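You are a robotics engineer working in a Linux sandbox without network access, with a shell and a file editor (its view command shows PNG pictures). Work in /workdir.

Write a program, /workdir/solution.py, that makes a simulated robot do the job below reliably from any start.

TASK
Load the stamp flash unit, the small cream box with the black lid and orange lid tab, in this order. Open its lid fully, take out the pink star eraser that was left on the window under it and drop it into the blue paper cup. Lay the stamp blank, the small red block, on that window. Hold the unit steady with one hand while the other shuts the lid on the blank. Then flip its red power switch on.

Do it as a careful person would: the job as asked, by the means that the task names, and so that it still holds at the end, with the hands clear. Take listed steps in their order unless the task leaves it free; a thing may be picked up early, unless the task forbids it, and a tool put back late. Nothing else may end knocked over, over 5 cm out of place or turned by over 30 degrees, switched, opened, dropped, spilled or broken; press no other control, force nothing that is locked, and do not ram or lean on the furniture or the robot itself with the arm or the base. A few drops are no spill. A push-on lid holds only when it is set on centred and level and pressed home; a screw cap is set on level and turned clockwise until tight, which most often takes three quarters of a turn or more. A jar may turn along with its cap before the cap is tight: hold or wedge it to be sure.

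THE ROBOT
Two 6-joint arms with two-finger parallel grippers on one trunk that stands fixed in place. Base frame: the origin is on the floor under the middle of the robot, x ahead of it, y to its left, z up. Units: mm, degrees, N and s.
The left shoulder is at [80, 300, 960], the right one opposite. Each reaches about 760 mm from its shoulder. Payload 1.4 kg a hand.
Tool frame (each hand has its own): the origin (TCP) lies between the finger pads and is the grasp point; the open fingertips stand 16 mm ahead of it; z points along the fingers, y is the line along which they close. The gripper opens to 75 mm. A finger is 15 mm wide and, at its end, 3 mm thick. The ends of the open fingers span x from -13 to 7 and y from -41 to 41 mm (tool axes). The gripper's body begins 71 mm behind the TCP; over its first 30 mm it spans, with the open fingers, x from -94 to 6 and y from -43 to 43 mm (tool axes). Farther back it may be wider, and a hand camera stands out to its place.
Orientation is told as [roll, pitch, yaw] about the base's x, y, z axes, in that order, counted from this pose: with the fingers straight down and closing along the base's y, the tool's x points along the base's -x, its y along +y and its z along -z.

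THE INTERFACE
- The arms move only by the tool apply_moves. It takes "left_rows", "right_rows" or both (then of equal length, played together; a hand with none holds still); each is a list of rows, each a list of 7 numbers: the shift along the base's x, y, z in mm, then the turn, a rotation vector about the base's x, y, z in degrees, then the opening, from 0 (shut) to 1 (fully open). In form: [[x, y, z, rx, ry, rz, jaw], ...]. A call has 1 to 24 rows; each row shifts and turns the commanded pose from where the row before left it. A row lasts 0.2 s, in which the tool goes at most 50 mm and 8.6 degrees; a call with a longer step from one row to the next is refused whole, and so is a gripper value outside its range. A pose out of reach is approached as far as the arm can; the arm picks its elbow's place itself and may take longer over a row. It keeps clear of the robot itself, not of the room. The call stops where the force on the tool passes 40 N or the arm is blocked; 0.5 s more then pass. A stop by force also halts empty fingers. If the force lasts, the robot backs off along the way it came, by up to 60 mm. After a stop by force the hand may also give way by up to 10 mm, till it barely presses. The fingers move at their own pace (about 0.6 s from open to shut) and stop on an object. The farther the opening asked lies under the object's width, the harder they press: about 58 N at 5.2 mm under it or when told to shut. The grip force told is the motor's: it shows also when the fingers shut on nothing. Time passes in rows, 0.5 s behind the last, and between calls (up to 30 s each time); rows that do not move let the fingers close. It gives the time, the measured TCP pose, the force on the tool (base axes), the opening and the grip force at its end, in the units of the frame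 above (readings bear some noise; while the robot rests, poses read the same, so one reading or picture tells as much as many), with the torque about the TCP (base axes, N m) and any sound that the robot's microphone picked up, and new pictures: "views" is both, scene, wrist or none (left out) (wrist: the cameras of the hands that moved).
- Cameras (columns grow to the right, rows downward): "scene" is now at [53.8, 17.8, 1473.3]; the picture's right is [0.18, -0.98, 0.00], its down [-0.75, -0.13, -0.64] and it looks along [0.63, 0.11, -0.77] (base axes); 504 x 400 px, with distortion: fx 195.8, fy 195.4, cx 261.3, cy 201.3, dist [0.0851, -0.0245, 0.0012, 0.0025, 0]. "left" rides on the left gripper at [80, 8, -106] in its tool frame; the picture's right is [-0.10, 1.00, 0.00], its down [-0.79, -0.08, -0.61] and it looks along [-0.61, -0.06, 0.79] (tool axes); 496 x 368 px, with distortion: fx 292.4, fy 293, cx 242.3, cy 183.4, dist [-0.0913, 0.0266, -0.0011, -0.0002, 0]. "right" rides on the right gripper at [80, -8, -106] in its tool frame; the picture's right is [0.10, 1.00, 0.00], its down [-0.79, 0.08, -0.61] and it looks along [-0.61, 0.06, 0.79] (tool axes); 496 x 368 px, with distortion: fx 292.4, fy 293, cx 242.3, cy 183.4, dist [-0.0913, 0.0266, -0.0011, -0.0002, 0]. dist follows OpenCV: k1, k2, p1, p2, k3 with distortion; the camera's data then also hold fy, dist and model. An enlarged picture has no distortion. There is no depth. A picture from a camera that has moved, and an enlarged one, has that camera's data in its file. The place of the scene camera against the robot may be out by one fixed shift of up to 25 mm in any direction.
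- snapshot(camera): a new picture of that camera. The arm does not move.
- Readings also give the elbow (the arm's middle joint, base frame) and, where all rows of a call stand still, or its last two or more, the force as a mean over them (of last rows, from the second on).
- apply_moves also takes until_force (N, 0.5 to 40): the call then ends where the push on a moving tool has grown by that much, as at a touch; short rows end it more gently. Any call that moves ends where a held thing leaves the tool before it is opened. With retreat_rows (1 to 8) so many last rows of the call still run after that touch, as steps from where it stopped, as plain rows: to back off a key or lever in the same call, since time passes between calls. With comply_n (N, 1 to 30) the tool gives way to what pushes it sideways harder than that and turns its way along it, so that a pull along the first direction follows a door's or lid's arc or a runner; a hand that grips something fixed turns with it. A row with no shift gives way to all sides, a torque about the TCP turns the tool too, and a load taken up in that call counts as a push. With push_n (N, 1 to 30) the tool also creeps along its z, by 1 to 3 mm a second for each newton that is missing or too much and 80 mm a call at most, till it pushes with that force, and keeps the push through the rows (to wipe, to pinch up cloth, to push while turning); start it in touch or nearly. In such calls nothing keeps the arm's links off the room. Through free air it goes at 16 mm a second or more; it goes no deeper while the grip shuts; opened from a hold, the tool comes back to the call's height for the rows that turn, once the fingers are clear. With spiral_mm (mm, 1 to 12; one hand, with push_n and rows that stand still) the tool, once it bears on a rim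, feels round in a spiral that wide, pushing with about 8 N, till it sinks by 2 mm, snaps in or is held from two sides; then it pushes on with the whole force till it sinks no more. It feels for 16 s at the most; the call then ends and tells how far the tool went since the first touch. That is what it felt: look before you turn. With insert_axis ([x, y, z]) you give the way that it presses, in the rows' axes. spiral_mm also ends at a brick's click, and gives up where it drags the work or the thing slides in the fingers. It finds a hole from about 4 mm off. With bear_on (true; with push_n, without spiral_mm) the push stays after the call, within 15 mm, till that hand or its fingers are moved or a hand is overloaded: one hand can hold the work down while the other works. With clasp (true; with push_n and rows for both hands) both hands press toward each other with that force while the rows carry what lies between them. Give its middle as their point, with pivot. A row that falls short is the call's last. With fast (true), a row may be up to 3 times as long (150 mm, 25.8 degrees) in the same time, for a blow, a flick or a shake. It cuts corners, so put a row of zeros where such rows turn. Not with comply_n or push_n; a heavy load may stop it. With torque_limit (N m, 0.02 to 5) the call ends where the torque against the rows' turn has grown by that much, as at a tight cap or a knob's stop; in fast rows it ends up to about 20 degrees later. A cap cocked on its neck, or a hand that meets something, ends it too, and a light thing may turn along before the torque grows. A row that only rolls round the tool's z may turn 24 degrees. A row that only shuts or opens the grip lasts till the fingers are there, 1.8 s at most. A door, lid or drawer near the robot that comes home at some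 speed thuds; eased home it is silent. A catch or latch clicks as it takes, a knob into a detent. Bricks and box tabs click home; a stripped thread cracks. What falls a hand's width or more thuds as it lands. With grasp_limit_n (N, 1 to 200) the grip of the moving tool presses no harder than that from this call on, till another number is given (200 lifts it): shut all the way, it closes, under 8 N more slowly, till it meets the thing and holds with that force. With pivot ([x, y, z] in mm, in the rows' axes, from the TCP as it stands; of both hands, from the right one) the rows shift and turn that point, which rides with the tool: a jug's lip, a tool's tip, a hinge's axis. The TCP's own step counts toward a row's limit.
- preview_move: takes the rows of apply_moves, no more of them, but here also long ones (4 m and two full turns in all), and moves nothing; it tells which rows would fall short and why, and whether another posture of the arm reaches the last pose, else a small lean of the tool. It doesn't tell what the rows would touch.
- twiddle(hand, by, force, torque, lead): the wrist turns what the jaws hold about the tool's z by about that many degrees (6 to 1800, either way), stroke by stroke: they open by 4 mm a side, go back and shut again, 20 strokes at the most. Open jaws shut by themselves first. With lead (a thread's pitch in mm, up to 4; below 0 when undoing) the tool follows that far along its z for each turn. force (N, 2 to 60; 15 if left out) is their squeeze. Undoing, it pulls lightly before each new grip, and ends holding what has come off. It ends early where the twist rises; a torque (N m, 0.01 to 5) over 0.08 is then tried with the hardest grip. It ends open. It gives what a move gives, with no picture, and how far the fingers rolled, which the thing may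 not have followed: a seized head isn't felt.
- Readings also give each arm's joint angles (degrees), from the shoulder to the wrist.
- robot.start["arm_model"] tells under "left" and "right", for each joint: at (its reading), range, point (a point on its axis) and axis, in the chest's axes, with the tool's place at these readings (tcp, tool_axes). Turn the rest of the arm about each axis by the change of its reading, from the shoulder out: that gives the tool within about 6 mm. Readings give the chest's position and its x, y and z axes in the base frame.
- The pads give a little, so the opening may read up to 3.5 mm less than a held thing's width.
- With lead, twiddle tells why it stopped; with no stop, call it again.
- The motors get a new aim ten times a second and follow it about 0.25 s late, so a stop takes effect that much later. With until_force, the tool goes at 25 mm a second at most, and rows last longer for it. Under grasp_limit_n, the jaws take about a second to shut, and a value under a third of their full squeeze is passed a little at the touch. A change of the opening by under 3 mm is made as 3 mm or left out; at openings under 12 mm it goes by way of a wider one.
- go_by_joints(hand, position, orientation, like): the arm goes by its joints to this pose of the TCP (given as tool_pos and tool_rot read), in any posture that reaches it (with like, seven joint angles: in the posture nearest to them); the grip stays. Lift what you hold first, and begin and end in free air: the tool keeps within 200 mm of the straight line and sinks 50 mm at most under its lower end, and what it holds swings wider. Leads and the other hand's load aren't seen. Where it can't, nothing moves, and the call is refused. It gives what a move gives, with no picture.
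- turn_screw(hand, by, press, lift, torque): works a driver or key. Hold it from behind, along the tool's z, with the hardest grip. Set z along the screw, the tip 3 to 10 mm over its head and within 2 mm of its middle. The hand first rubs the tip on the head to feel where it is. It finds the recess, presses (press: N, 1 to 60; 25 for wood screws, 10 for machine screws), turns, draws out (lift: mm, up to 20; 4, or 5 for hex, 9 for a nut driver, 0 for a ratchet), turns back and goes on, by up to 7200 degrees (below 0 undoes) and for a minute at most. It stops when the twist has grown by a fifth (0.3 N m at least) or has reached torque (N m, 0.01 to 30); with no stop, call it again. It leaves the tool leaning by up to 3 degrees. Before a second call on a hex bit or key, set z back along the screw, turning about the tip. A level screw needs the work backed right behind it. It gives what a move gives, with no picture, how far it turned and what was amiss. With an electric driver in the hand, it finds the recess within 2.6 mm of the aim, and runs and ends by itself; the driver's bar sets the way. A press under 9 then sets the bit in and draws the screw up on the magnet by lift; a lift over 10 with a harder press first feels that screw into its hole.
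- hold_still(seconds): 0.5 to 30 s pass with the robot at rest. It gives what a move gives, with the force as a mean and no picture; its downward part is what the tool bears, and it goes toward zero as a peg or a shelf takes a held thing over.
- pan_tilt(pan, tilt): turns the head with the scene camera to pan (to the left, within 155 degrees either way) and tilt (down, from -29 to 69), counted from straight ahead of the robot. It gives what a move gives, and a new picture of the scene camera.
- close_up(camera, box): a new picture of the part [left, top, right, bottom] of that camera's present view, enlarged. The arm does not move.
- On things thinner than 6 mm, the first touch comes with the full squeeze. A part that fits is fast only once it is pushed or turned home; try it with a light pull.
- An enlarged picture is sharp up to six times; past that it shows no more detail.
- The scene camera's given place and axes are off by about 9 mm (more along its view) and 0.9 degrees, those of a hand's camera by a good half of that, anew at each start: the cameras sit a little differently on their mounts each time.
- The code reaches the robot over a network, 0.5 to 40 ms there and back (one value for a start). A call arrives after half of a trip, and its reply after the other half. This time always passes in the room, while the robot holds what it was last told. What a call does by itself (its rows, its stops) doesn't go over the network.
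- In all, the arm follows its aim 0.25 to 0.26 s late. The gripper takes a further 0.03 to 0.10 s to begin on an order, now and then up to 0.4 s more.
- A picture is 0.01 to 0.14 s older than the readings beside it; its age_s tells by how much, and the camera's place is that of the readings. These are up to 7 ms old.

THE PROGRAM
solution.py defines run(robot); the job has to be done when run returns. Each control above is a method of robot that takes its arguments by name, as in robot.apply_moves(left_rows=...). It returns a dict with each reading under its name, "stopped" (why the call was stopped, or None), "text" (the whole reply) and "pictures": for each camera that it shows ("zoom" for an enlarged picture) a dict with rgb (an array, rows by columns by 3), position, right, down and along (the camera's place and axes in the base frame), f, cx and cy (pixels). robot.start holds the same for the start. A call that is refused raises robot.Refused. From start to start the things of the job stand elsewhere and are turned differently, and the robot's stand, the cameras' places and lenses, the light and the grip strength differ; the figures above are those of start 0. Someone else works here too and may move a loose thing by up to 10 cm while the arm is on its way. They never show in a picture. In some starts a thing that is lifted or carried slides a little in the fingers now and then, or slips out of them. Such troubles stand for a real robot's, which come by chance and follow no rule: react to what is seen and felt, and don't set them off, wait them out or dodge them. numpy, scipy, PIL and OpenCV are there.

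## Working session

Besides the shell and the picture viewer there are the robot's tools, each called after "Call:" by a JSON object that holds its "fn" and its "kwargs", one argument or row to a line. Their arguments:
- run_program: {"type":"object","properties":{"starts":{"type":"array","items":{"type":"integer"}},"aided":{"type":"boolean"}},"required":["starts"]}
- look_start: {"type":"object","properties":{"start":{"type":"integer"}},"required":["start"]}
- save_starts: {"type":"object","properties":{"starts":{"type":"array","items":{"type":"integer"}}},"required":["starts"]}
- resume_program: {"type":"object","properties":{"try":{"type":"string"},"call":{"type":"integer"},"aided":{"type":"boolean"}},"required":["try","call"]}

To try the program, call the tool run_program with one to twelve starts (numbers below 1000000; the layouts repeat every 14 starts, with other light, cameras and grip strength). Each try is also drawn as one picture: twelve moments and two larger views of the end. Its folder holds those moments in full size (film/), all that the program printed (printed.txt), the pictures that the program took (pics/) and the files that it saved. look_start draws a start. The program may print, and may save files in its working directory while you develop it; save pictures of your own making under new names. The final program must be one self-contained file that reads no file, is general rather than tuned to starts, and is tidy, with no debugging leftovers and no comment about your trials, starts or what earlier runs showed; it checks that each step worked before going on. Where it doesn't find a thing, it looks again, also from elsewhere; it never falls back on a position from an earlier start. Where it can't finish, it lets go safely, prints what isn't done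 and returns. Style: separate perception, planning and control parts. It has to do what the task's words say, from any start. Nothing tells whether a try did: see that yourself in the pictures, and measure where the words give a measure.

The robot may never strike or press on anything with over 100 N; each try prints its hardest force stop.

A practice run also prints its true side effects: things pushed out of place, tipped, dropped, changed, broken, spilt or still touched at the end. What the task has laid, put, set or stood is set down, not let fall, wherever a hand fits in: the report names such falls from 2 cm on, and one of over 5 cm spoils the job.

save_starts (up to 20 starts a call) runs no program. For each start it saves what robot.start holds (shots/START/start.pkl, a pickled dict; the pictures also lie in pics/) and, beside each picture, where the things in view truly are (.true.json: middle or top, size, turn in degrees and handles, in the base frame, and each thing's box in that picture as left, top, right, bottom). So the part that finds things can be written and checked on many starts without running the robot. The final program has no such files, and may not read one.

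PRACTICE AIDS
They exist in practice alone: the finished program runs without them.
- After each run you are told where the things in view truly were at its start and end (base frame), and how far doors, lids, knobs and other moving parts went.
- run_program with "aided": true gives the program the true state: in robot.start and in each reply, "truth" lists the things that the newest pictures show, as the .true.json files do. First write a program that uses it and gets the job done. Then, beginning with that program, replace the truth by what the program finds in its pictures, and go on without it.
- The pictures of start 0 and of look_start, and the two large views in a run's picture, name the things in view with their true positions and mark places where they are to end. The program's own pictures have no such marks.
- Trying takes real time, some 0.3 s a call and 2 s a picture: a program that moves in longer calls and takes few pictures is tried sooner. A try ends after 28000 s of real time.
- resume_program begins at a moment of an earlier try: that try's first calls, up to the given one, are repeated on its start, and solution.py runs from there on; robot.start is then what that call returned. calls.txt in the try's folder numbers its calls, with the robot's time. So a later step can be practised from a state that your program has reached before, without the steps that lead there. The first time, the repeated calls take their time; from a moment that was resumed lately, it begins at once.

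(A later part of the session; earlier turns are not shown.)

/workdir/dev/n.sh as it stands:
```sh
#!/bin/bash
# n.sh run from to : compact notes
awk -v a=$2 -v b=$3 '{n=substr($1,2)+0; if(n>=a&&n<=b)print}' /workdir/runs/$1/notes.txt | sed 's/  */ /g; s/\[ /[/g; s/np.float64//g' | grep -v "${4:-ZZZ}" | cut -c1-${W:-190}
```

Call:
{"fn": "run_program", "kwargs": {
  "starts": [8,9,10,11,12,13,20],
  "aided": true
}}

```text
start 8: the program ran to its end; ended at 306 s after 186 calls; force stops 0; side effects: none; picture: runs/012_start8/film.png
truly, at the start (base frame, mm): flash unit lid middle [733.0, 63.0, 991.0], turned to -0.0 degrees (shut 0.0, open 100.0); treat cup middle [587.0, -159.0, 915.0], turned -90.0 degrees; stamp blank middle [540.0, 217.0, 891.0], turned -143.0 degrees; stamp flash unit middle [720.0, 50.0, 931.0], turned -45.0 degrees; stamp flash unit power switch middle [597.0, 26.0, 916.0], turned to -0.0 degrees (shut 0.0, open 48.0); bunting flag middle [575.0, -320.0, 880.0], its own corners [[510.0, -265.0, 880.0], [510.0, -375.0, 880.0], [640.0, -375.0, 880.0], [640.0, -265.0, 880.0]], 100% lying open; sign pouch middle [574.0, 494.0, 882.0], turned -93.0 degrees; sign pouch middle [570.0, 500.0, 881.0], turned -91.0 degrees; heat bench ribbon spool drawer middle [681.0, -248.0, 759.0], slid to 0.0 (shut 0.0, open 315.0); mini notebook drawer middle [681.0, 418.0, 759.0], slid to 0.0 (shut 0.0, open 315.0); bar tack machine power switch middle [687.0, -470.0, 984.0], turned to -0.0 degrees (shut 0.0, open 48.0); laminator power switch middle [680.0, 525.0, 934.0], turned to -0.0 degrees (shut 0.0, open 48.0); presser foot middle [760.0, -226.0, 995.0], slid to 30.0 (shut 0.0, open 30.0); stamp flash unit flash button middle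 [724.0, -45.0, 964.0], slid to -0.0 (shut 0.0, open 3.0)
truly, at the end (base frame, mm): flash unit lid middle [733.0, 63.0, 992.0], turned to 0.3 degrees (shut 0.0, open 100.0); treat cup middle [587.0, -159.0, 915.0], turned -90.0 degrees; stamp flash unit middle [720.0, 50.0, 931.0], turned -45.0 degrees; stamp flash unit power switch middle [597.0, 27.0, 928.0], turned to 48.0 degrees (shut 0.0, open 48.0); bunting flag middle [575.0, -320.0, 880.0], its own corners [[510.0, -265.0, 880.0], [510.0, -375.0, 880.0], [640.0, -375.0, 880.0], [640.0, -265.0, 880.0]], 100% lying open; sign pouch middle [570.0, 500.0, 881.0], turned -91.0 degrees; sign pouch middle [574.0, 494.0, 882.0], turned -93.0 degrees; bar tack machine power switch middle [687.0, -470.0, 984.0], turned to -0.0 degrees (shut 0.0, open 48.0); bar tack machine sew button middle [682.0, -390.0, 934.0], slid to -0.0 (shut 0.0, open 3.0); laminator power switch middle [680.0, 525.0, 934.0], turned to -0.0 degrees (shut 0.0, open 48.0); thread reel middle [750.0, -390.0, 1154.0], turned -90.0 degrees; tacker handwheel middle [750.0, -523.0, 1085.0], turned to 0.0 degrees (shut 0.0, open 360.0); tacker needle bar middle [750.0, -255.0, 1026.0], slid to -0.0 (shut 0.0, open 40.0); presser foot middle [760.0, -226.0, 995.0], slid to 30.0 (shut 0.0, open 30.0)
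truly, parts that move: flash unit lid turns from 0 (shut) to 100 (open) degrees: -0 at the start, -0 to 100 on the way, 0.3 at the end; stamp flash unit power switch turns from 0 (shut) to 48 (open) degrees: -0 at the start, -0 to 48 on the way, 48 at the end; heat bench ribbon spool drawer slides from 0 (shut) to 315 (open) mm: 0 at the start, 0 to 0 on the way, 0 at the end; mini notebook drawer slides from 0 (shut) to 315 (open) mm: 0 at the start, 0 to 0 on the way, 0 at the end; bar tack machine power switch turns from 0 (shut) to 48 (open) degrees: -0 at the start, -0 to -0 on the way, -0 at the end; laminator power switch turns from 0 (shut) to 48 (open) degrees: -0 at the start, -0 to -0 on the way, -0 at the end; presser foot slides from 0 (shut) to 30 (open) mm: 30 at the start, 30 to 30 on the way, 30 at the end; stamp flash unit flash button slides from 0 (shut) to 3 (open) mm: -0 at the start, -0 to -0 on the way, -0 at the end
Done: the eraser is in the cup, the blank lies under the shut lid, and the unit is on.

start 9: the program ran to its end; ended at 295 s after 183 calls; force stops 0; side effects: none; picture: runs/012_start9/film.png
truly, at the start (base frame, mm): flash unit lid middle [633.0, 63.0, 991.0], turned to -0.0 degrees (shut 0.0, open 100.0); treat cup middle [502.0, -200.0, 915.0], turned 37.0 degrees; stamp blank middle [435.0, 272.0, 891.0], turned 107.0 degrees; stamp flash unit middle [620.0, 50.0, 931.0], turned -45.0 degrees; stamp flash unit power switch middle [497.0, 26.0, 916.0], turned to -0.0 degrees (shut 0.0, open 48.0); bunting flag middle [475.0, -320.0, 880.0], its own corners [[410.0, -265.0, 880.0], [410.0, -375.0, 880.0], [540.0, -375.0, 880.0], [540.0, -265.0, 880.0]], 100% lying open; sign pouch middle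 [474.0, 494.0, 882.0], turned -93.0 degrees; sign pouch middle [470.0, 500.0, 881.0], turned -91.0 degrees; heat bench ribbon spool drawer middle [581.0, -248.0, 759.0], slid to 0.0 (shut 0.0, open 315.0); mini notebook drawer middle [581.0, 418.0, 759.0], slid to 0.0 (shut 0.0, open 315.0); bar tack machine power switch middle [587.0, -470.0, 984.0], turned to -0.0 degrees (shut 0.0, open 48.0); laminator power switch middle [580.0, 525.0, 934.0], turned to -0.0 degrees (shut 0.0, open 48.0); presser foot middle [660.0, -226.0, 995.0], slid to 30.0 (shut 0.0, open 30.0); stamp flash unit flash button middle [624.0, -45.0, 964.0], slid to -0.0 (shut 0.0, open 3.0); thread reel middle [650.0, -390.0, 1154.0], turned -90.0 degrees
truly, at the end (base frame, mm): flash unit lid middle [633.0, 63.0, 992.0], turned to 0.3 degrees (shut 0.0, open 100.0); treat cup middle [502.0, -200.0, 915.0], turned 36.0 degrees; stamp flash unit middle [620.0, 50.0, 931.0], turned -45.0 degrees; stamp flash unit power switch middle [498.0, 27.0, 928.0], turned to 48.0 degrees (shut 0.0, open 48.0); bunting flag middle [475.0, -320.0, 880.0], its own corners [[410.0, -265.0, 880.0], [410.0, -375.0, 880.0], [540.0, -375.0, 880.0], [540.0, -265.0, 880.0]], 100% lying open; sign pouch middle [474.0, 494.0, 882.0], turned -93.0 degrees; sign pouch middle [470.0, 500.0, 881.0], turned -91.0 degrees; bar tack machine power switch middle [587.0, -470.0, 984.0], turned to -0.0 degrees (shut 0.0, open 48.0); bar tack machine sew button middle [582.0, -390.0, 934.0], slid to -0.0 (shut 0.0, open 3.0); laminator power switch middle [580.0, 525.0, 934.0], turned to -0.0 degrees (shut 0.0, open 48.0); thread reel middle [650.0, -390.0, 1154.0], turned -90.0 degrees; tacker needle bar middle [650.0,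 -255.0, 1026.0], slid to -0.0 (shut 0.0, open 40.0); tacker handwheel middle [650.0, -523.0, 1085.0], turned to 0.0 degrees (shut 0.0, open 360.0); presser foot middle [660.0, -226.0, 995.0], slid to 30.0 (shut 0.0, open 30.0); mini notebook drawer middle [581.0, 418.0, 759.0], slid to 0.0 (shut 0.0, open 315.0); laminator middle [710.0, 490.0, 960.0], turned -90.0 degrees
truly, parts that move: flash unit lid turns from 0 (shut) to 100 (open) degrees: -0 at the start, -0 to 100 on the way, 0.3 at the end; stamp flash unit power switch turns from 0 (shut) to 48 (open) degrees: -0 at the start, -0 to 48 on the way, 48 at the end; heat bench ribbon spool drawer slides from 0 (shut) to 315 (open) mm: 0 at the start, 0 to 0 on the way, 0 at the end; mini notebook drawer slides from 0 (shut) to 315 (open) mm: 0 at the start, 0 to 0 on the way, 0 at the end; bar tack machine power switch turns from 0 (shut) to 48 (open) degrees: -0 at the start, -0 to -0 on the way, -0 at the end; laminator power switch turns from 0 (shut) to 48 (open) degrees: -0 at the start, -0 to -0 on the way, -0 at the end; presser foot slides from 0 (shut) to 30 (open) mm: 30 at the start, 30 to 30 on the way, 30 at the end; stamp flash unit flash button slides from 0 (shut) to 3 (open) mm: -0 at the start, -0 to -0 on the way, -0 at the end
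Done: the eraser is in the cup, the blank lies under the shut lid, and the unit is on.

start 10: the program ran to its end; ended at 303 s after 192 calls; force stops 0; side effects: none; picture: runs/012_start10/film.png
truly, at the start (base frame, mm): flash unit lid middle [633.0, -37.0, 991.0], turned to -0.0 degrees (shut 0.0, open 100.0); treat cup middle [468.0, -240.0, 915.0], turned 0.0 degrees; stamp blank middle [444.0, 141.0, 891.0], turned 136.0 degrees; stamp flash unit middle [620.0, -50.0, 931.0], turned -45.0 degrees; stamp flash unit power switch middle [497.0, -74.0, 916.0], turned to -0.0 degrees (shut 0.0, open 48.0); sign pouch middle [470.0, 400.0, 881.0], turned -91.0 degrees; sign pouch middle [474.0, 394.0, 882.0], turned -93.0 degrees; bunting flag middle [475.0, -420.0, 880.0], its own corners [[410.0, -365.0, 880.0], [410.0, -475.0, 880.0], [540.0, -475.0, 880.0], [540.0, -365.0, 880.0]], 100% lying open; mini notebook drawer middle [581.0, 318.0, 759.0], slid to 0.0 (shut 0.0, open 315.0); heat bench ribbon spool drawer middle [581.0, -348.0, 759.0], slid to 0.0 (shut 0.0, open 315.0); bar tack machine sew button middle [582.0, -490.0, 934.0], slid to -0.0 (shut 0.0, open 3.0); stamp flash unit flash button middle [624.0, -145.0, 964.0], slid to -0.0 (shut 0.0, open 3.0); presser foot middle [660.0, -326.0, 995.0], slid to 30.0 (shut 0.0, open 30.0); bar tack machine power switch middle [587.0, -570.0, 984.0], turned to -0.0 degrees (shut 0.0, open 48.0); laminator middle [710.0, 390.0, 960.0], turned -90.0 degrees
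truly, at the end (base frame, mm): flash unit lid middle [633.0, -37.0, 992.0], turned to 0.3 degrees (shut 0.0, open 100.0); treat cup middle [468.0, -240.0, 915.0], turned 0.0 degrees; stamp flash unit middle [620.0, -50.0, 931.0], turned -45.0 degrees; stamp flash unit power switch middle [497.0, -74.0, 928.0], turned to 47.5 degrees (shut 0.0, open 48.0); sign pouch middle [470.0, 400.0, 881.0], turned -91.0 degrees; sign pouch middle [474.0, 394.0, 882.0], turned -93.0 degrees; bunting flag middle [475.0, -420.0, 880.0], its own corners [[410.0, -365.0, 880.0], [410.0, -475.0, 880.0], [540.0, -475.0, 880.0], [540.0, -365.0, 880.0]], 100% lying open; laminator power switch middle [580.0, 425.0, 934.0], turned to -0.0 degrees (shut 0.0, open 48.0); bar tack machine sew button middle [582.0, -490.0, 934.0], slid to -0.0 (shut 0.0, open 3.0); tacker needle bar middle [650.0, -355.0, 1026.0], slid to -0.0 (shut 0.0, open 40.0); bar tack machine power switch middle [587.0, -570.0, 984.0], turned to -0.0 degrees (shut 0.0, open 48.0); thread reel middle [650.0, -490.0, 1154.0], turned -90.0 degrees; presser foot middle [660.0, -326.0, 995.0], slid to 30.0 (shut 0.0, open 30.0); tacker handwheel middle [650.0, -623.0, 1085.0], turned to 0.0 degrees (shut 0.0, open 360.0); laminator middle [710.0, 390.0, 960.0], turned -90.0 degrees; stamp flash unit flash button middle [624.0, -145.0, 964.0], slid to -0.0 (shut 0.0, open 3.0)
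truly, parts that move: flash unit lid turns from 0 (shut) to 100 (open) degrees: -0 at the start, -0 to 100 on the way, 0.3 at the end; stamp flash unit power switch turns from 0 (shut) to 48 (open) degrees: -0 at the start, -0 to 47.5 on the way, 47.5 at the end; mini notebook drawer slides from 0 (shut) to 315 (open) mm: 0 at the start, 0 to 0 on the way, 0 at the end; heat bench ribbon spool drawer slides from 0 (shut) to 315 (open) mm: 0 at the start, 0 to 0 on the way, 0 at the end; bar tack machine sew button slides from 0 (shut) to 3 (open) mm: -0 at the start, -0 to -0 on the way, -0 at the end; stamp flash unit flash button slides from 0 (shut) to 3 (open) mm: -0 at the start, -0 to -0 on the way, -0 at the end; presser foot slides from 0 (shut) to 30 (open) mm: 30 at the start, 30 to 30 on the way, 30 at the end; bar tack machine power switch turns from 0 (shut) to 48 (open) degrees: -0 at the start, -0 to -0 on the way, -0 at the end
lay_blank: the blank slipped out of the fingers
Done: the eraser is in the cup, the blank lies under the shut lid, and the unit is on.

start 11: the program ran to its end; ended at 294 s after 182 calls; force stops 0; side effects: none; picture: runs/012_start11/film.png
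truly, at the start (base frame, mm): flash unit lid middle [683.0, -37.0, 991.0], turned to -0.0 degrees (shut 0.0, open 100.0); treat cup middle [542.0, -242.0, 915.0], turned 2.0 degrees; stamp blank middle [579.0, 131.0, 891.0], turned -49.0 degrees; stamp flash unit middle [670.0, -50.0, 931.0], turned -45.0 degrees; stamp flash unit power switch middle [547.0, -74.0, 916.0], turned to -0.0 degrees (shut 0.0, open 48.0); sign pouch middle [524.0, 394.0, 882.0], turned -93.0 degrees; sign pouch middle [520.0, 400.0, 881.0], turned -91.0 degrees; bunting flag middle [525.0, -420.0, 880.0], its own corners [[460.0, -365.0, 880.0], [460.0, -475.0, 880.0], [590.0, -475.0, 880.0], [590.0, -365.0, 880.0]], 100% lying open; mini notebook drawer middle [631.0, 318.0, 759.0], slid to 0.0 (shut 0.0, open 315.0); heat bench ribbon spool drawer middle [631.0, -348.0, 759.0], slid to 0.0 (shut 0.0, open 315.0); stamp flash unit flash button middle [674.0, -145.0, 964.0], slid to -0.0 (shut 0.0, open 3.0); presser foot middle [710.0, -326.0, 995.0], slid to 30.0 (shut 0.0, open 30.0); bar tack machine power switch middle [637.0, -570.0, 984.0], turned to -0.0 degrees (shut 0.0, open 48.0); laminator middle [760.0, 390.0, 960.0], turned -90.0 degrees; thread reel middle [700.0, -490.0, 1154.0], turned -90.0 degrees
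truly, at the end (base frame, mm): flash unit lid middle [683.0, -37.0, 992.0], turned to 0.2 degrees (shut 0.0, open 100.0); treat cup middle [542.0, -242.0, 915.0], turned 2.0 degrees; stamp flash unit middle [670.0, -50.0, 931.0], turned -45.0 degrees; stamp flash unit power switch middle [548.0, -73.0, 928.0], turned to 48.0 degrees (shut 0.0, open 48.0); sign pouch middle [520.0, 400.0, 881.0], turned -91.0 degrees; sign pouch middle [524.0, 394.0, 882.0], turned -93.0 degrees; bunting flag middle [525.0, -420.0, 880.0], its own corners [[460.0, -365.0, 880.0], [460.0, -475.0, 880.0], [590.0, -475.0, 880.0], [590.0, -365.0, 880.0]], 100% lying open; laminator power switch middle [630.0, 425.0, 934.0], turned to -0.0 degrees (shut 0.0, open 48.0); bar tack machine sew button middle [632.0, -490.0, 934.0], slid to -0.0 (shut 0.0, open 3.0); bar tack machine power switch middle [637.0, -570.0, 984.0], turned to -0.0 degrees (shut 0.0, open 48.0); thread reel middle [700.0, -490.0, 1154.0], turned -90.0 degrees; presser foot middle [710.0, -326.0, 995.0], slid to 30.0 (shut 0.0, open 30.0); stamp flash unit flash button middle [674.0, -145.0, 964.0], slid to -0.0 (shut 0.0, open 3.0); tacker handwheel middle [700.0, -623.0, 1085.0], turned to 0.0 degrees (shut 0.0, open 360.0); laminator middle [760.0, 390.0, 960.0], turned -90.0 degrees; heat bench ribbon spool drawer middle [631.0, -348.0, 759.0], slid to 0.0 (shut 0.0, open 315.0)
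truly, parts that move: flash unit lid turns from 0 (shut) to 100 (open) degrees: -0 at the start, -0 to 100 on the way, 0.2 at the end; stamp flash unit power switch turns from 0 (shut) to 48 (open) degrees: -0 at the start, -0 to 48 on the way, 48 at the end; mini notebook drawer slides from 0 (shut) to 315 (open) mm: 0 at the start, 0 to 0 on the way, 0 at the end; heat bench ribbon spool drawer slides from 0 (shut) to 315 (open) mm: 0 at the start, 0 to 0 on the way, 0 at the end; stamp flash unit flash button slides from 0 (shut) to 3 (open) mm: -0 at the start, -0 to -0 on the way, -0 at the end; presser foot slides from 0 (shut) to 30 (open) mm: 30 at the start, 30 to 30 on the way, 30 at the end; bar tack machine power switch turns from 0 (shut) to 48 (open) degrees: -0 at the start, -0 to -0 on the way, -0 at the end; laminator power switch turns from 0 (shut) to 48 (open) degrees: -0 at the start, -0 to -0 on the way, -0 at the end
Done: the eraser is in the cup, the blank lies under the shut lid, and the unit is on.

start 12: the program ran to its end; ended at 322 s after 198 calls; force stops 0; side effects: none; picture: runs/012_start12/film.png
truly, at the start (base frame, mm): flash unit lid middle [683.0, -87.0, 991.0], turned to -0.0 degrees (shut 0.0, open 100.0); treat cup middle [475.0, -279.0, 915.0], turned -2.0 degrees; stamp blank middle [573.0, 177.0, 891.0], turned -47.0 degrees; stamp flash unit middle [670.0, -100.0, 931.0], turned -45.0 degrees; stamp flash unit power switch middle [547.0, -124.0, 916.0], turned to -0.0 degrees (shut 0.0, open 48.0); sign pouch middle [520.0, 350.0, 881.0], turned -91.0 degrees; sign pouch middle [524.0, 344.0, 882.0], turned -93.0 degrees; mini notebook drawer middle [631.0, 268.0, 759.0], slid to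 0.0 (shut 0.0, open 315.0); bunting flag middle [525.0, -470.0, 880.0], its own corners [[460.0, -415.0, 880.0], [460.0, -525.0, 880.0], [590.0, -525.0, 880.0], [590.0, -415.0, 880.0]], 100% lying open; heat bench ribbon spool drawer middle [631.0, -398.0, 759.0], slid to 0.0 (shut 0.0, open 315.0); laminator middle [760.0, 340.0, 960.0], turned -90.0 degrees; stamp flash unit flash button middle [674.0, -195.0, 964.0], slid to -0.0 (shut 0.0, open 3.0); bar tack machine sew button middle [632.0, -540.0, 934.0], slid to -0.0 (shut 0.0, open 3.0); presser foot middle [710.0, -376.0, 995.0], slid to 30.0 (shut 0.0, open 30.0)
truly, at the end (base frame, mm): flash unit lid middle [683.0, -87.0, 992.0], turned to 0.2 degrees (shut 0.0, open 100.0); treat cup middle [475.0, -279.0, 915.0], turned -3.0 degrees; stamp blank middle [678.0, -101.0, 971.0], turned -32.0 degrees; stamp flash unit middle [670.0, -100.0, 931.0], turned -45.0 degrees; stamp flash unit power switch middle [547.0, -123.0, 928.0], turned to 48.0 degrees (shut 0.0, open 48.0); sign pouch middle [520.0, 350.0, 881.0], turned -91.0 degrees; sign pouch middle [524.0, 344.0, 882.0], turned -93.0 degrees; bunting flag middle [525.0, -470.0, 880.0], its own corners [[460.0, -415.0, 880.0], [460.0, -525.0, 880.0], [590.0, -525.0, 880.0], [590.0, -415.0, 880.0]], 100% lying open; laminator power switch middle [630.0, 375.0, 934.0], turned to -0.0 degrees (shut 0.0, open 48.0); bar tack machine sew button middle [632.0, -540.0, 934.0], slid to -0.0 (shut 0.0, open 3.0); tacker needle bar middle [700.0, -405.0, 1026.0], slid to -0.0 (shut 0.0, open 40.0); presser foot middle [710.0, -376.0, 995.0], slid to 30.0 (shut 0.0, open 30.0); bar tack machine power switch middle [637.0, -620.0, 984.0], turned to -0.0 degrees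 (shut 0.0, open 48.0); thread reel middle [700.0, -540.0, 1154.0], turned -90.0 degrees; stamp flash unit flash button middle [674.0, -195.0, 964.0], slid to -0.0 (shut 0.0, open 3.0); heat bench ribbon spool drawer middle [631.0, -398.0, 759.0], slid to 0.0 (shut 0.0, open 315.0)
truly, parts that move: flash unit lid turns from 0 (shut) to 100 (open) degrees: -0 at the start, -0 to 100 on the way, 0.2 at the end; stamp flash unit power switch turns from 0 (shut) to 48 (open) degrees: -0 at the start, -0 to 48 on the way, 48 at the end; mini notebook drawer slides from 0 (shut) to 315 (open) mm: 0 at the start, 0 to 0 on the way, 0 at the end; heat bench ribbon spool drawer slides from 0 (shut) to 315 (open) mm: 0 at the start, 0 to 0 on the way, 0 at the end; stamp flash unit flash button slides from 0 (shut) to 3 (open) mm: -0 at the start, -0 to -0 on the way, -0 at the end; bar tack machine sew button slides from 0 (shut) to 3 (open) mm: -0 at the start, -0 to -0 on the way, -0 at the end; presser foot slides from 0 (shut) to 30 (open) mm: 30 at the start, 30 to 30 on the way, 30 at the end; laminator power switch turns from 0 (shut) to 48 (open) degrees: -0 at the start, -0 to -0 on the way, -0 at the end
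Done: the eraser is in the cup, the blank lies under the shut lid, and the unit is on.

start 13: the program ran to its end; ended at 289 s after 184 calls; force stops 0; side effects: none; picture: runs/012_start13/film.png
truly, at the start (base frame, mm): flash unit lid middle [633.0, 63.0, 991.0], turned to -0.0 degrees (shut 0.0, open 100.0); treat cup middle [510.0, -179.0, 915.0], turned 40.0 degrees; stamp blank middle [492.0, 313.0, 891.0], turned 101.0 degrees; stamp flash unit middle [620.0, 50.0, 931.0], turned -45.0 degrees; stamp flash unit power switch middle [497.0, 26.0, 916.0], turned to -0.0 degrees (shut 0.0, open 48.0); bunting flag middle [475.0, -320.0, 880.0], its own corners [[410.0, -265.0, 880.0], [410.0, -375.0, 880.0], [540.0, -375.0, 880.0], [540.0, -265.0, 880.0]], 100% lying open; sign pouch middle [474.0, 494.0, 882.0], turned -93.0 degrees; sign pouch middle [470.0, 500.0, 881.0], turned -91.0 degrees; bar tack machine sew button middle [582.0, -390.0, 934.0], slid to -0.0 (shut 0.0, open 3.0); heat bench ribbon spool drawer middle [581.0, -248.0, 759.0], slid to 0.0 (shut 0.0, open 315.0); mini notebook drawer middle [581.0, 418.0, 759.0], slid to 0.0 (shut 0.0, open 315.0); bar tack machine power switch middle [587.0, -470.0, 984.0], turned to -0.0 degrees (shut 0.0, open 48.0); laminator power switch middle [580.0, 525.0, 934.0], turned to -0.0 degrees (shut 0.0, open 48.0); presser foot middle [660.0, -226.0, 995.0], slid to 30.0 (shut 0.0, open 30.0); stamp flash unit flash button middle [624.0, -45.0, 964.0], slid to -0.0 (shut 0.0, open 3.0); thread reel middle [650.0, -390.0, 1154.0], turned -90.0 degrees
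truly, at the end (base frame, mm): flash unit lid middle [633.0, 63.0, 992.0], turned to 0.2 degrees (shut 0.0, open 100.0); treat cup middle [510.0, -179.0, 915.0], turned 40.0 degrees; stamp flash unit middle [620.0, 50.0, 931.0], turned -45.0 degrees; stamp flash unit power switch middle [498.0, 26.0, 928.0], turned to 48.0 degrees (shut 0.0, open 48.0); bunting flag middle [475.0, -320.0, 880.0], its own corners [[410.0, -265.0, 880.0], [410.0, -375.0, 880.0], [540.0, -375.0, 880.0], [540.0, -265.0, 880.0]], 100% lying open; bar tack machine power switch middle [587.0, -470.0, 984.0], turned to -0.0 degrees (shut 0.0, open 48.0); sign pouch middle [474.0, 494.0, 882.0], turned -93.0 degrees; sign pouch middle [470.0, 500.0, 881.0], turned -91.0 degrees; bar tack machine sew button middle [582.0, -390.0, 934.0], slid to -0.0 (shut 0.0, open 3.0); thread reel middle [650.0, -390.0, 1154.0], turned -90.0 degrees; laminator power switch middle [580.0, 525.0, 934.0], turned to -0.0 degrees (shut 0.0, open 48.0); tacker handwheel middle [650.0, -523.0, 1085.0], turned to 0.0 degrees (shut 0.0, open 360.0); tacker needle bar middle [650.0, -255.0, 1026.0], slid to -0.0 (shut 0.0, open 40.0); presser foot middle [660.0, -226.0, 995.0], slid to 30.0 (shut 0.0, open 30.0); laminator middle [710.0, 490.0, 960.0], turned -90.0 degrees; mini notebook drawer middle [581.0, 418.0, 759.0], slid to 0.0 (shut 0.0, open 315.0)
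truly, parts that move: flash unit lid turns from 0 (shut) to 100 (open) degrees: -0 at the start, -0 to 100 on the way, 0.2 at the end; stamp flash unit power switch turns from 0 (shut) to 48 (open) degrees: -0 at the start, -0 to 48 on the way, 48 at the end; bar tack machine sew button slides from 0 (shut) to 3 (open) mm: -0 at the start, -0 to -0 on the way, -0 at the end; heat bench ribbon spool drawer slides from 0 (shut) to 315 (open) mm: 0 at the start, 0 to 0 on the way, 0 at the end; mini notebook drawer slides from 0 (shut) to 315 (open) mm: 0 at the start, 0 to 0 on the way, 0 at the end; bar tack machine power switch turns from 0 (shut) to 48 (open) degrees: -0 at the start, -0 to -0 on the way, -0 at the end; laminator power switch turns from 0 (shut) to 48 (open) degrees: -0 at the start, -0 to -0 on the way, -0 at the end; presser foot slides from 0 (shut) to 30 (open) mm: 30 at the start, 30 to 30 on the way, 30 at the end
Done: the eraser is in the cup, the blank lies under the shut lid, and the unit is on.

start 20: the program ran to its end; ended at 298 s after 184 calls; force stops 0; side effects: none; picture: runs/012_start20/film.png
truly, at the start (base frame, mm): flash unit lid middle [683.0, -87.0, 991.0], turned to -0.0 degrees (shut 0.0, open 100.0); treat cup middle [510.0, -348.0, 915.0], turned 73.0 degrees; stamp blank middle [534.0, 76.0, 891.0], turned -30.0 degrees; stamp flash unit middle [670.0, -100.0, 931.0], turned -45.0 degrees; stamp flash unit power switch middle [547.0, -124.0, 916.0], turned to -0.0 degrees (shut 0.0, open 48.0); sign pouch middle [520.0, 350.0, 881.0], turned -91.0 degrees; sign pouch middle [524.0, 344.0, 882.0], turned -93.0 degrees; mini notebook drawer middle [631.0, 268.0, 759.0], slid to 0.0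 (shut 0.0, open 315.0); bunting flag middle [525.0, -470.0, 880.0], its own corners [[460.0, -415.0, 880.0], [460.0, -525.0, 880.0], [590.0, -525.0, 880.0], [590.0, -415.0, 880.0]], 100% lying open; heat bench ribbon spool drawer middle [631.0, -398.0, 759.0], slid to 0.0 (shut 0.0, open 315.0); laminator middle [760.0, 340.0, 960.0], turned -90.0 degrees; stamp flash unit flash button middle [674.0, -195.0, 964.0], slid to -0.0 (shut 0.0, open 3.0); bar tack machine sew button middle [632.0, -540.0, 934.0], slid to -0.0 (shut 0.0, open 3.0); presser foot middle [710.0, -376.0, 995.0], slid to 30.0 (shut 0.0, open 30.0)
truly, at the end (base frame, mm): flash unit lid middle [683.0, -87.0, 992.0], turned to 0.3 degrees (shut 0.0, open 100.0); treat cup middle [510.0, -348.0, 915.0], turned 73.0 degrees; stamp blank middle [676.0, -96.0, 971.0], turned -73.0 degrees; stamp flash unit middle [670.0, -100.0, 931.0], turned -45.0 degrees; stamp flash unit power switch middle [547.0, -124.0, 928.0], turned to 47.9 degrees (shut 0.0, open 48.0); sign pouch middle [520.0, 350.0, 881.0], turned -91.0 degrees; sign pouch middle [524.0, 344.0, 882.0], turned -93.0 degrees; bunting flag middle [525.0, -470.0, 880.0], its own corners [[460.0, -415.0, 880.0], [460.0, -525.0, 880.0], [590.0, -525.0, 880.0], [590.0, -415.0, 880.0]], 100% lying open; laminator power switch middle [630.0, 375.0, 934.0], turned to -0.0 degrees (shut 0.0, open 48.0); tacker needle bar middle [700.0, -405.0, 1026.0], slid to -0.0 (shut 0.0, open 40.0); bar tack machine sew button middle [632.0, -540.0, 934.0], slid to -0.0 (shut 0.0, open 3.0); presser foot middle [710.0, -376.0, 995.0], slid to 30.0 (shut 0.0, open 30.0); bar tack machine power switch middle [637.0, -620.0, 984.0], turned to -0.0 degrees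 (shut 0.0, open 48.0); thread reel middle [700.0, -540.0, 1154.0], turned -90.0 degrees; stamp flash unit flash button middle [674.0, -195.0, 964.0], slid to -0.0 (shut 0.0, open 3.0); heat bench ribbon spool drawer middle [631.0, -398.0, 759.0], slid to 0.0 (shut 0.0, open 315.0)
truly, parts that move: flash unit lid turns from 0 (shut) to 100 (open) degrees: -0 at the start, -0 to 100 on the way, 0.3 at the end; stamp flash unit power switch turns from 0 (shut) to 48 (open) degrees: -0 at the start, -0 to 47.9 on the way, 47.9 at the end; mini notebook drawer slides from 0 (shut) to 315 (open) mm: 0 at the start, 0 to 0 on the way, 0 at the end; heat bench ribbon spool drawer slides from 0 (shut) to 315 (open) mm: 0 at the start, 0 to 0 on the way, 0 at the end; stamp flash unit flash button slides from 0 (shut) to 3 (open) mm: -0 at the start, -0 to -0 on the way, -0 at the end; bar tack machine sew button slides from 0 (shut) to 3 (open) mm: -0 at the start, -0 to -0 on the way, -0 at the end; presser foot slides from 0 (shut) to 30 (open) mm: 30 at the start, 30 to 30 on the way, 30 at the end; laminator power switch turns from 0 (shut) to 48 (open) degrees: -0 at the start, -0 to -0 on the way, -0 at the end
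Done: the eraser is in the cup, the blank lies under the shut lid, and the unit is on.
```

```bash
cd /workdir/runs; cat > ../dev/s.sh <<'EOF'
#!/bin/bash
cd /workdir/runs
for r in $1_start*; do echo -n "$r: "; grep -h "settle\|!\|PRINT" $r/notes.txt | grep -v "held thing lef\|Done" | sed 's/  */ /g; s/\[ /[/g' | awk '/settle/{split($0,a,"err "); printf "%s %s | ", $1, a[2]; next}{printf "%s | ", substr($0,1,70)}' ; echo; done | sed 's/\] \[[^]]*\] n /]/g'
EOF
chmod +x ../dev/s.sh; ../dev/s.sh 012; n=$(grep "slipped" 012_start10/notes.txt | head -1 | sed 's/\[\([0-9]*\)\].*/\1/'); ../dev/n.sh 012_start10 $((n-14)) $((n+25))
```

```text
012_start10: [22] [1.5 -0.5 0.4]2 | [23] [-0.3 0.1 1.9]1 | [44] [0.4 -0.3 -0.2]2 | [57] [-0.6 -1.1 -1.1]1 | [59] [-0.5 -0.3 -0.9]1 | [61] [-0.4 -0.8 0.1]1 | [68] [1.8 -1.2 -0.9]1 | [83] [-0.2 0.9 -1. ]1 | [85] [-0.3 0.5 -0.3]1 | [87] [-1.3 0.7 -0.7]1 | [93] PRINT lay_blank: the blank slipped out of the fingers | [102] [-0.2 0.6 1.4]1 | [105] [0.4 -0.8 -2.5]2 | [108] [0.8 0.4 -3.2]2 | [116] [0.9 2.7 -5.1]2 | [129] [0.2 -0.5 1. ]1 | [130] [0. -0.8 1. ]1 | [137] [-0.3 0.1 0.1]1 | [152] ! {'heard': 'thud'} | [158] [1.2 -1.4 -2. ]1 | [175] [2.2 -0.8 -0.2]1 | [178] [0.9 0.5 -0.3]2 | [185] ! {'heard': 'click'} | 
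012_start11: [21] [-0.5 -0.3 0.6]1 | [22] [0.8 -0.4 2.4]1 | [43] [0.4 -0.3 -1.3]2 | [58] [0. 0.6 2.1]3 | [61] [-0.2 0.7 2.7]2 | [64] [0.3 0. -0. ]2 | [71] [1.1 -0.5 -1.4]1 | [90] [0.1 0.5 -1.2]1 | [92] [0.5 -0.5 2.5]1 | [95] [0.3 -0.1 0.7]2 | [103] [1.5 -0.3 -3. ]2 | [118] [0.4 -0.4 -0.2]3 | [119] [0.4 0.9 -2.2]1 | [127] [-0.6 -0.4 -1.2]2 | [142] ! {'heard': 'thud'} | [148] [-0.3 -2.8 -0.2]1 | [164] [0.7 -0.9 -2.6]1 | [167] [-0.1 -0.1 -0.8]2 | [175] ! {'heard': 'click'} | 
012_start12: [22] [-0.7 0. 0.8]2 | [23] [-0.8 -0. 0.6]1 | [45] [0. -1.3 1.6]3 | [58] [-0.3 0. -3. ]1 | [60] [-0.8 -2.4 -2.4]1 | [64] [1.1 0. -1.6]3 | [71] [1.2 0.6 -1.6]1 | [90] [0.4 -0.8 -2.2]1 | [93] [0.8 -1.3 0.3]2 | [96] [0.3 -0.6 -2.3]2 | [106] [3.7 0.7 -2.4]3 | [122] [0.3 -0.6 0.6]3 | [123] [-0.8 -0.4 2.7]1 | [133] [-0.8 -1.2 -1.7]4 | [149] ! {'heard': 'thud'} | [154] ! {'stopped': 'stopped in row 6 (left hand): the arm was blocked | [161] [-0.2 -0.2 -1. ]3 | [178] [0.2 1.4 0.4]2 | [182] [-0.4 0.5 0.1]3 | [191] ! {'heard': 'click'} | 
012_start13: [22] [0.9 0.5 0.1]2 | [26] [1.6 -0. -2.9]4 | [47] [-0.9 -1. -2.1]2 | [61] [-0.8 -0.6 3. ]2 | [64] [-0.6 -0.2 -0.6]2 | [67] [1.9 0.1 -2.3]2 | [76] [2.2 0.1 -2.8]3 | [92] [0.7 1.6 -1. ]1 | [94] [-0.7 2.8 -0.6]1 | [96] [0. 1.6 -1.4]1 | [105] [0. 0.3 -1.4]2 | [120] [1.4 0.3 -0. ]3 | [121] [0.3 -1. -0.3]1 | [128] [0.5 -1.6 1.1]1 | [150] [0.1 -1. -0.1]2 | [167] [-0.1 -0.1 -0.4]1 | [170] [-0.9 1. -0.2]2 | [177] ! {'heard': 'click'} | 
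012_start20: [22] [0.6 -0.3 0.6]2 | [23] [-0.2 0.1 1.3]1 | [47] [-0.3 -0.6 -2.7]3 | [61] [0.3 -0.1 -3.6]2 | [64] [0.3 1. -0.6]2 | [66] [0.1 -0.2 -0.5]1 | [73] [0.6 -2.1 0.5]1 | [92] [0.3 1. -3.3]1 | [94] [-0.9 0.5 0.9]1 | [99] [-0.1 2.4 -3.5]4 | [107] [-0. 0.6 -3.1]2 | [121] [-0.4 -1. -0.2]2 | [122] [-1. -1.2 1.2]1 | [130] [-1.5 0.5 -1.1]2 | [152] [-1.3 -1.8 -1.5]1 | [168] [-0.4 1.5 0.3]1 | [171] [0.2 2.1 0.2]2 | [177] ! {'heard': 'click'} | 
012_start8: [21] [0.5 -0.6 0.4]1 | [22] [0.9 -1.1 1.4]1 | [45] [-0.6 -0.7 1.8]4 | [58] [1. 1. 1.2]1 | [60] [0.3 1.1 -0.9]1 | [65] [1.1 0.2 -0.6]4 | [72] [0.8 1.1 1.1]1 | [92] [-0.1 0.7 0.7]1 | [95] [-0.6 1.4 -0.7]2 | [98] [-0. 0.1 -3.6]2 | [108] [1.4 0.8 -1.6]4 | [123] [1.9 -0.3 -0.6]3 | [124] [0.8 -0.2 1. ]1 | [131] [0.8 0.3 -0.3]1 | [153] [0.8 -0. -0.8]2 | [170] [-0.6 0.4 -0.3]1 | [172] [-0.2 0.2 0.4]1 | [179] ! {'heard': 'click'} | 
012_start9: [22] [0.2 -0.2 -0.6]1 | [23] [-0.6 -1. -0. ]1 | [45] [-0.8 -0.9 -1.9]3 | [58] [-0.1 0.8 -0.5]1 | [60] [-0.8 -1.7 -0.9]1 | [63] [-0.2 0.7 0.3]2 | [70] [0.7 -0.8 -0.4]1 | [89] [-1.5 0.4 -1.2]1 | [91] [-1.2 0.2 -1.6]1 | [94] [-0.3 1.3 -2.2]2 | [102] [3.3 -0.2 -3. ]2 | [116] [0.1 0.3 -0.8]2 | [117] [-0.2 0.7 0.6]1 | [125] [-0.3 -0.2 -0.4]2 | [147] [-0.1 0.3 -2.1]2 | [164] [0.8 1.1 -0.4]1 | [167] [0.9 1. -0.6]2 | 
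[79] thing blank True [424.5 135.5 881.3] u [-258.8 10.8 0. ] 136 0
[79] == take 0 t 104.90
[79] grasp right tilt 45.00 w 52.40 rel 50
[80] travel right err [-0.6 -2.6 -1.2]
[81] fix right OK [-53. -159.1 173.8] d [3.6 -2.4 -0. ] [-0.2 -0.1 -0.2] x [-0.2 0. 0. 0. ] share 0.95 bod120/136 but23/23 dis36/36 lev10/12 lid87/87 pla28/29 tab0/0 win90/90
[81] grasp right tilt 45.00 w 52.40 rel 50
[82] travel right err [-1.2 0.4 1.3]
[83] settle right [-258.4 -8.1 80.9] err [-0.2 0.9 -1. ] [0.2 0.1 -0.2] n 1
[84] fix right OK [-257.1 -8.1 75.2] d [1.5 -1. -4.8] [-0.4 0.3 -0. ] x [0. -1.2 1.5 -0.6] share 0.93 bla36/36 bla12/14 bod21/24
[85] settle right [-260.6 -0. 48.9] err [-0.3 0.5 -0.3] [0.3 0. 0.1] n 1
[86] fix right OK [-259.7 0.3 48.3] d [1.2 -0.2 -0.3] [-0.1 -0. -0.1] x [0. -0.4 0.2 -0.6] share 0.88 bla34/36 bla12/14 bod13/17
[87] settle right [-261.1 6.7 26.9] err [-1.3 0.7 -0.7] [0.1 0.2 0.4] n 1
[90] gap right 0.00 53.20 30.70
[91] == set_down 0 t 125.80
[92] ! {'stopped': 'stopped in row 4 (right hand): the held thing left the tool; the commanded pose is now the measured one', 'stopped in row 4 (right hand)': 'the held thing left the tool; 
[93] PRINT lay_blank: the blank slipped out of the fingers
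[93] == lay_blank 1 t 129.10
[93] == open_lid 1 t 129.10
[94] travel right err [-3. -0.9 1.9]
[95] gap right 75.00 75.00 0.00
[96] fit_unit True [599.8 -55.1 881.3] -45.02 lid 99.58 -24.00 share 0.97 bod117/122 but18/18 dis28/28 lev9/10 lid85/87 pla22/23 tab30/32 win72/72
[98] thing blank True [429.3 141.4 881.3] u [-259.5 18.3 0. ] 119 0
[98] == take 1 t 135.20
[98] grasp right tilt 45.00 w 52.40 rel 50
[99] travel right err [3.7 1.6 -2.9]
[100] fix right OK [-57.8 -149.7 176. ] d [-1.3 1. 3.9] [0.3 -0.5 0.2] x [-0.2 0. 0. 0. ] share 0.96 bod128/144 but23/23 dis36/36 lev9/10 lid90/91 pla28/29 tab0/0 win90/90
[100] grasp right tilt 45.00 w 52.40 rel 50
[101] travel right err [-1.9 -2.1 -1.9]
[102] settle right [-264.8 0.2 80.9] err [-0.2 0.6 1.4] [0.3 -0.2 -0.1] n 1
[103] fix right OK [-262.2 0.5 77.9] d [2.8 -0.3 -4.5] [-1.1 -0.2 0.4] x [0. 1.3 0.2 0.2] share 0.94 bla36/36 bla12/14 bod38/42 lid20/21 tab0/0
[105] settle right [-261.8 8.9 48.9] err [0.4 -0.8 -2.5] [-0.1 -0. -0.3] n 2
[106] fix right OK [-262.9 8.5 46.4] d [-1.5 0.4 -0.1] [0.1 0.1 0.3] x [-0. 0.5 -0.3 0.1] share 0.88 bla35/36 bla14/14 bod33/40 lid7/11
[108] settle right [-259.3 15.7 26.9] err [0.8 0.4 -3.2] [0.1 0.1 -0.3] n 2
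[111] gap right 0.00 53.20 29.50
[112] == set_down 1 t 158.90
[113] travel right err [0.5 0.8 5.5]
[114] hold [-1.9 -0.5 2.7 1.6] share 0.95 bla40/41 bla23/25
[114] fix right OK [-7.1 -1.6 140.2] d [-3.7 1.1 2.7] [0.6 0.3 -0.3] x [0.1 0. 0. 0. ] share 0.91 bod53/63 but6/6 lid21/27 tab0/0 win79/79
[116] settle right [-2.1 0.8 109.8] err [0.9 2.7 -5.1] [0.2 -0.1 0. ] n 2
[118] gap right 75.00 75.00 0.10
```

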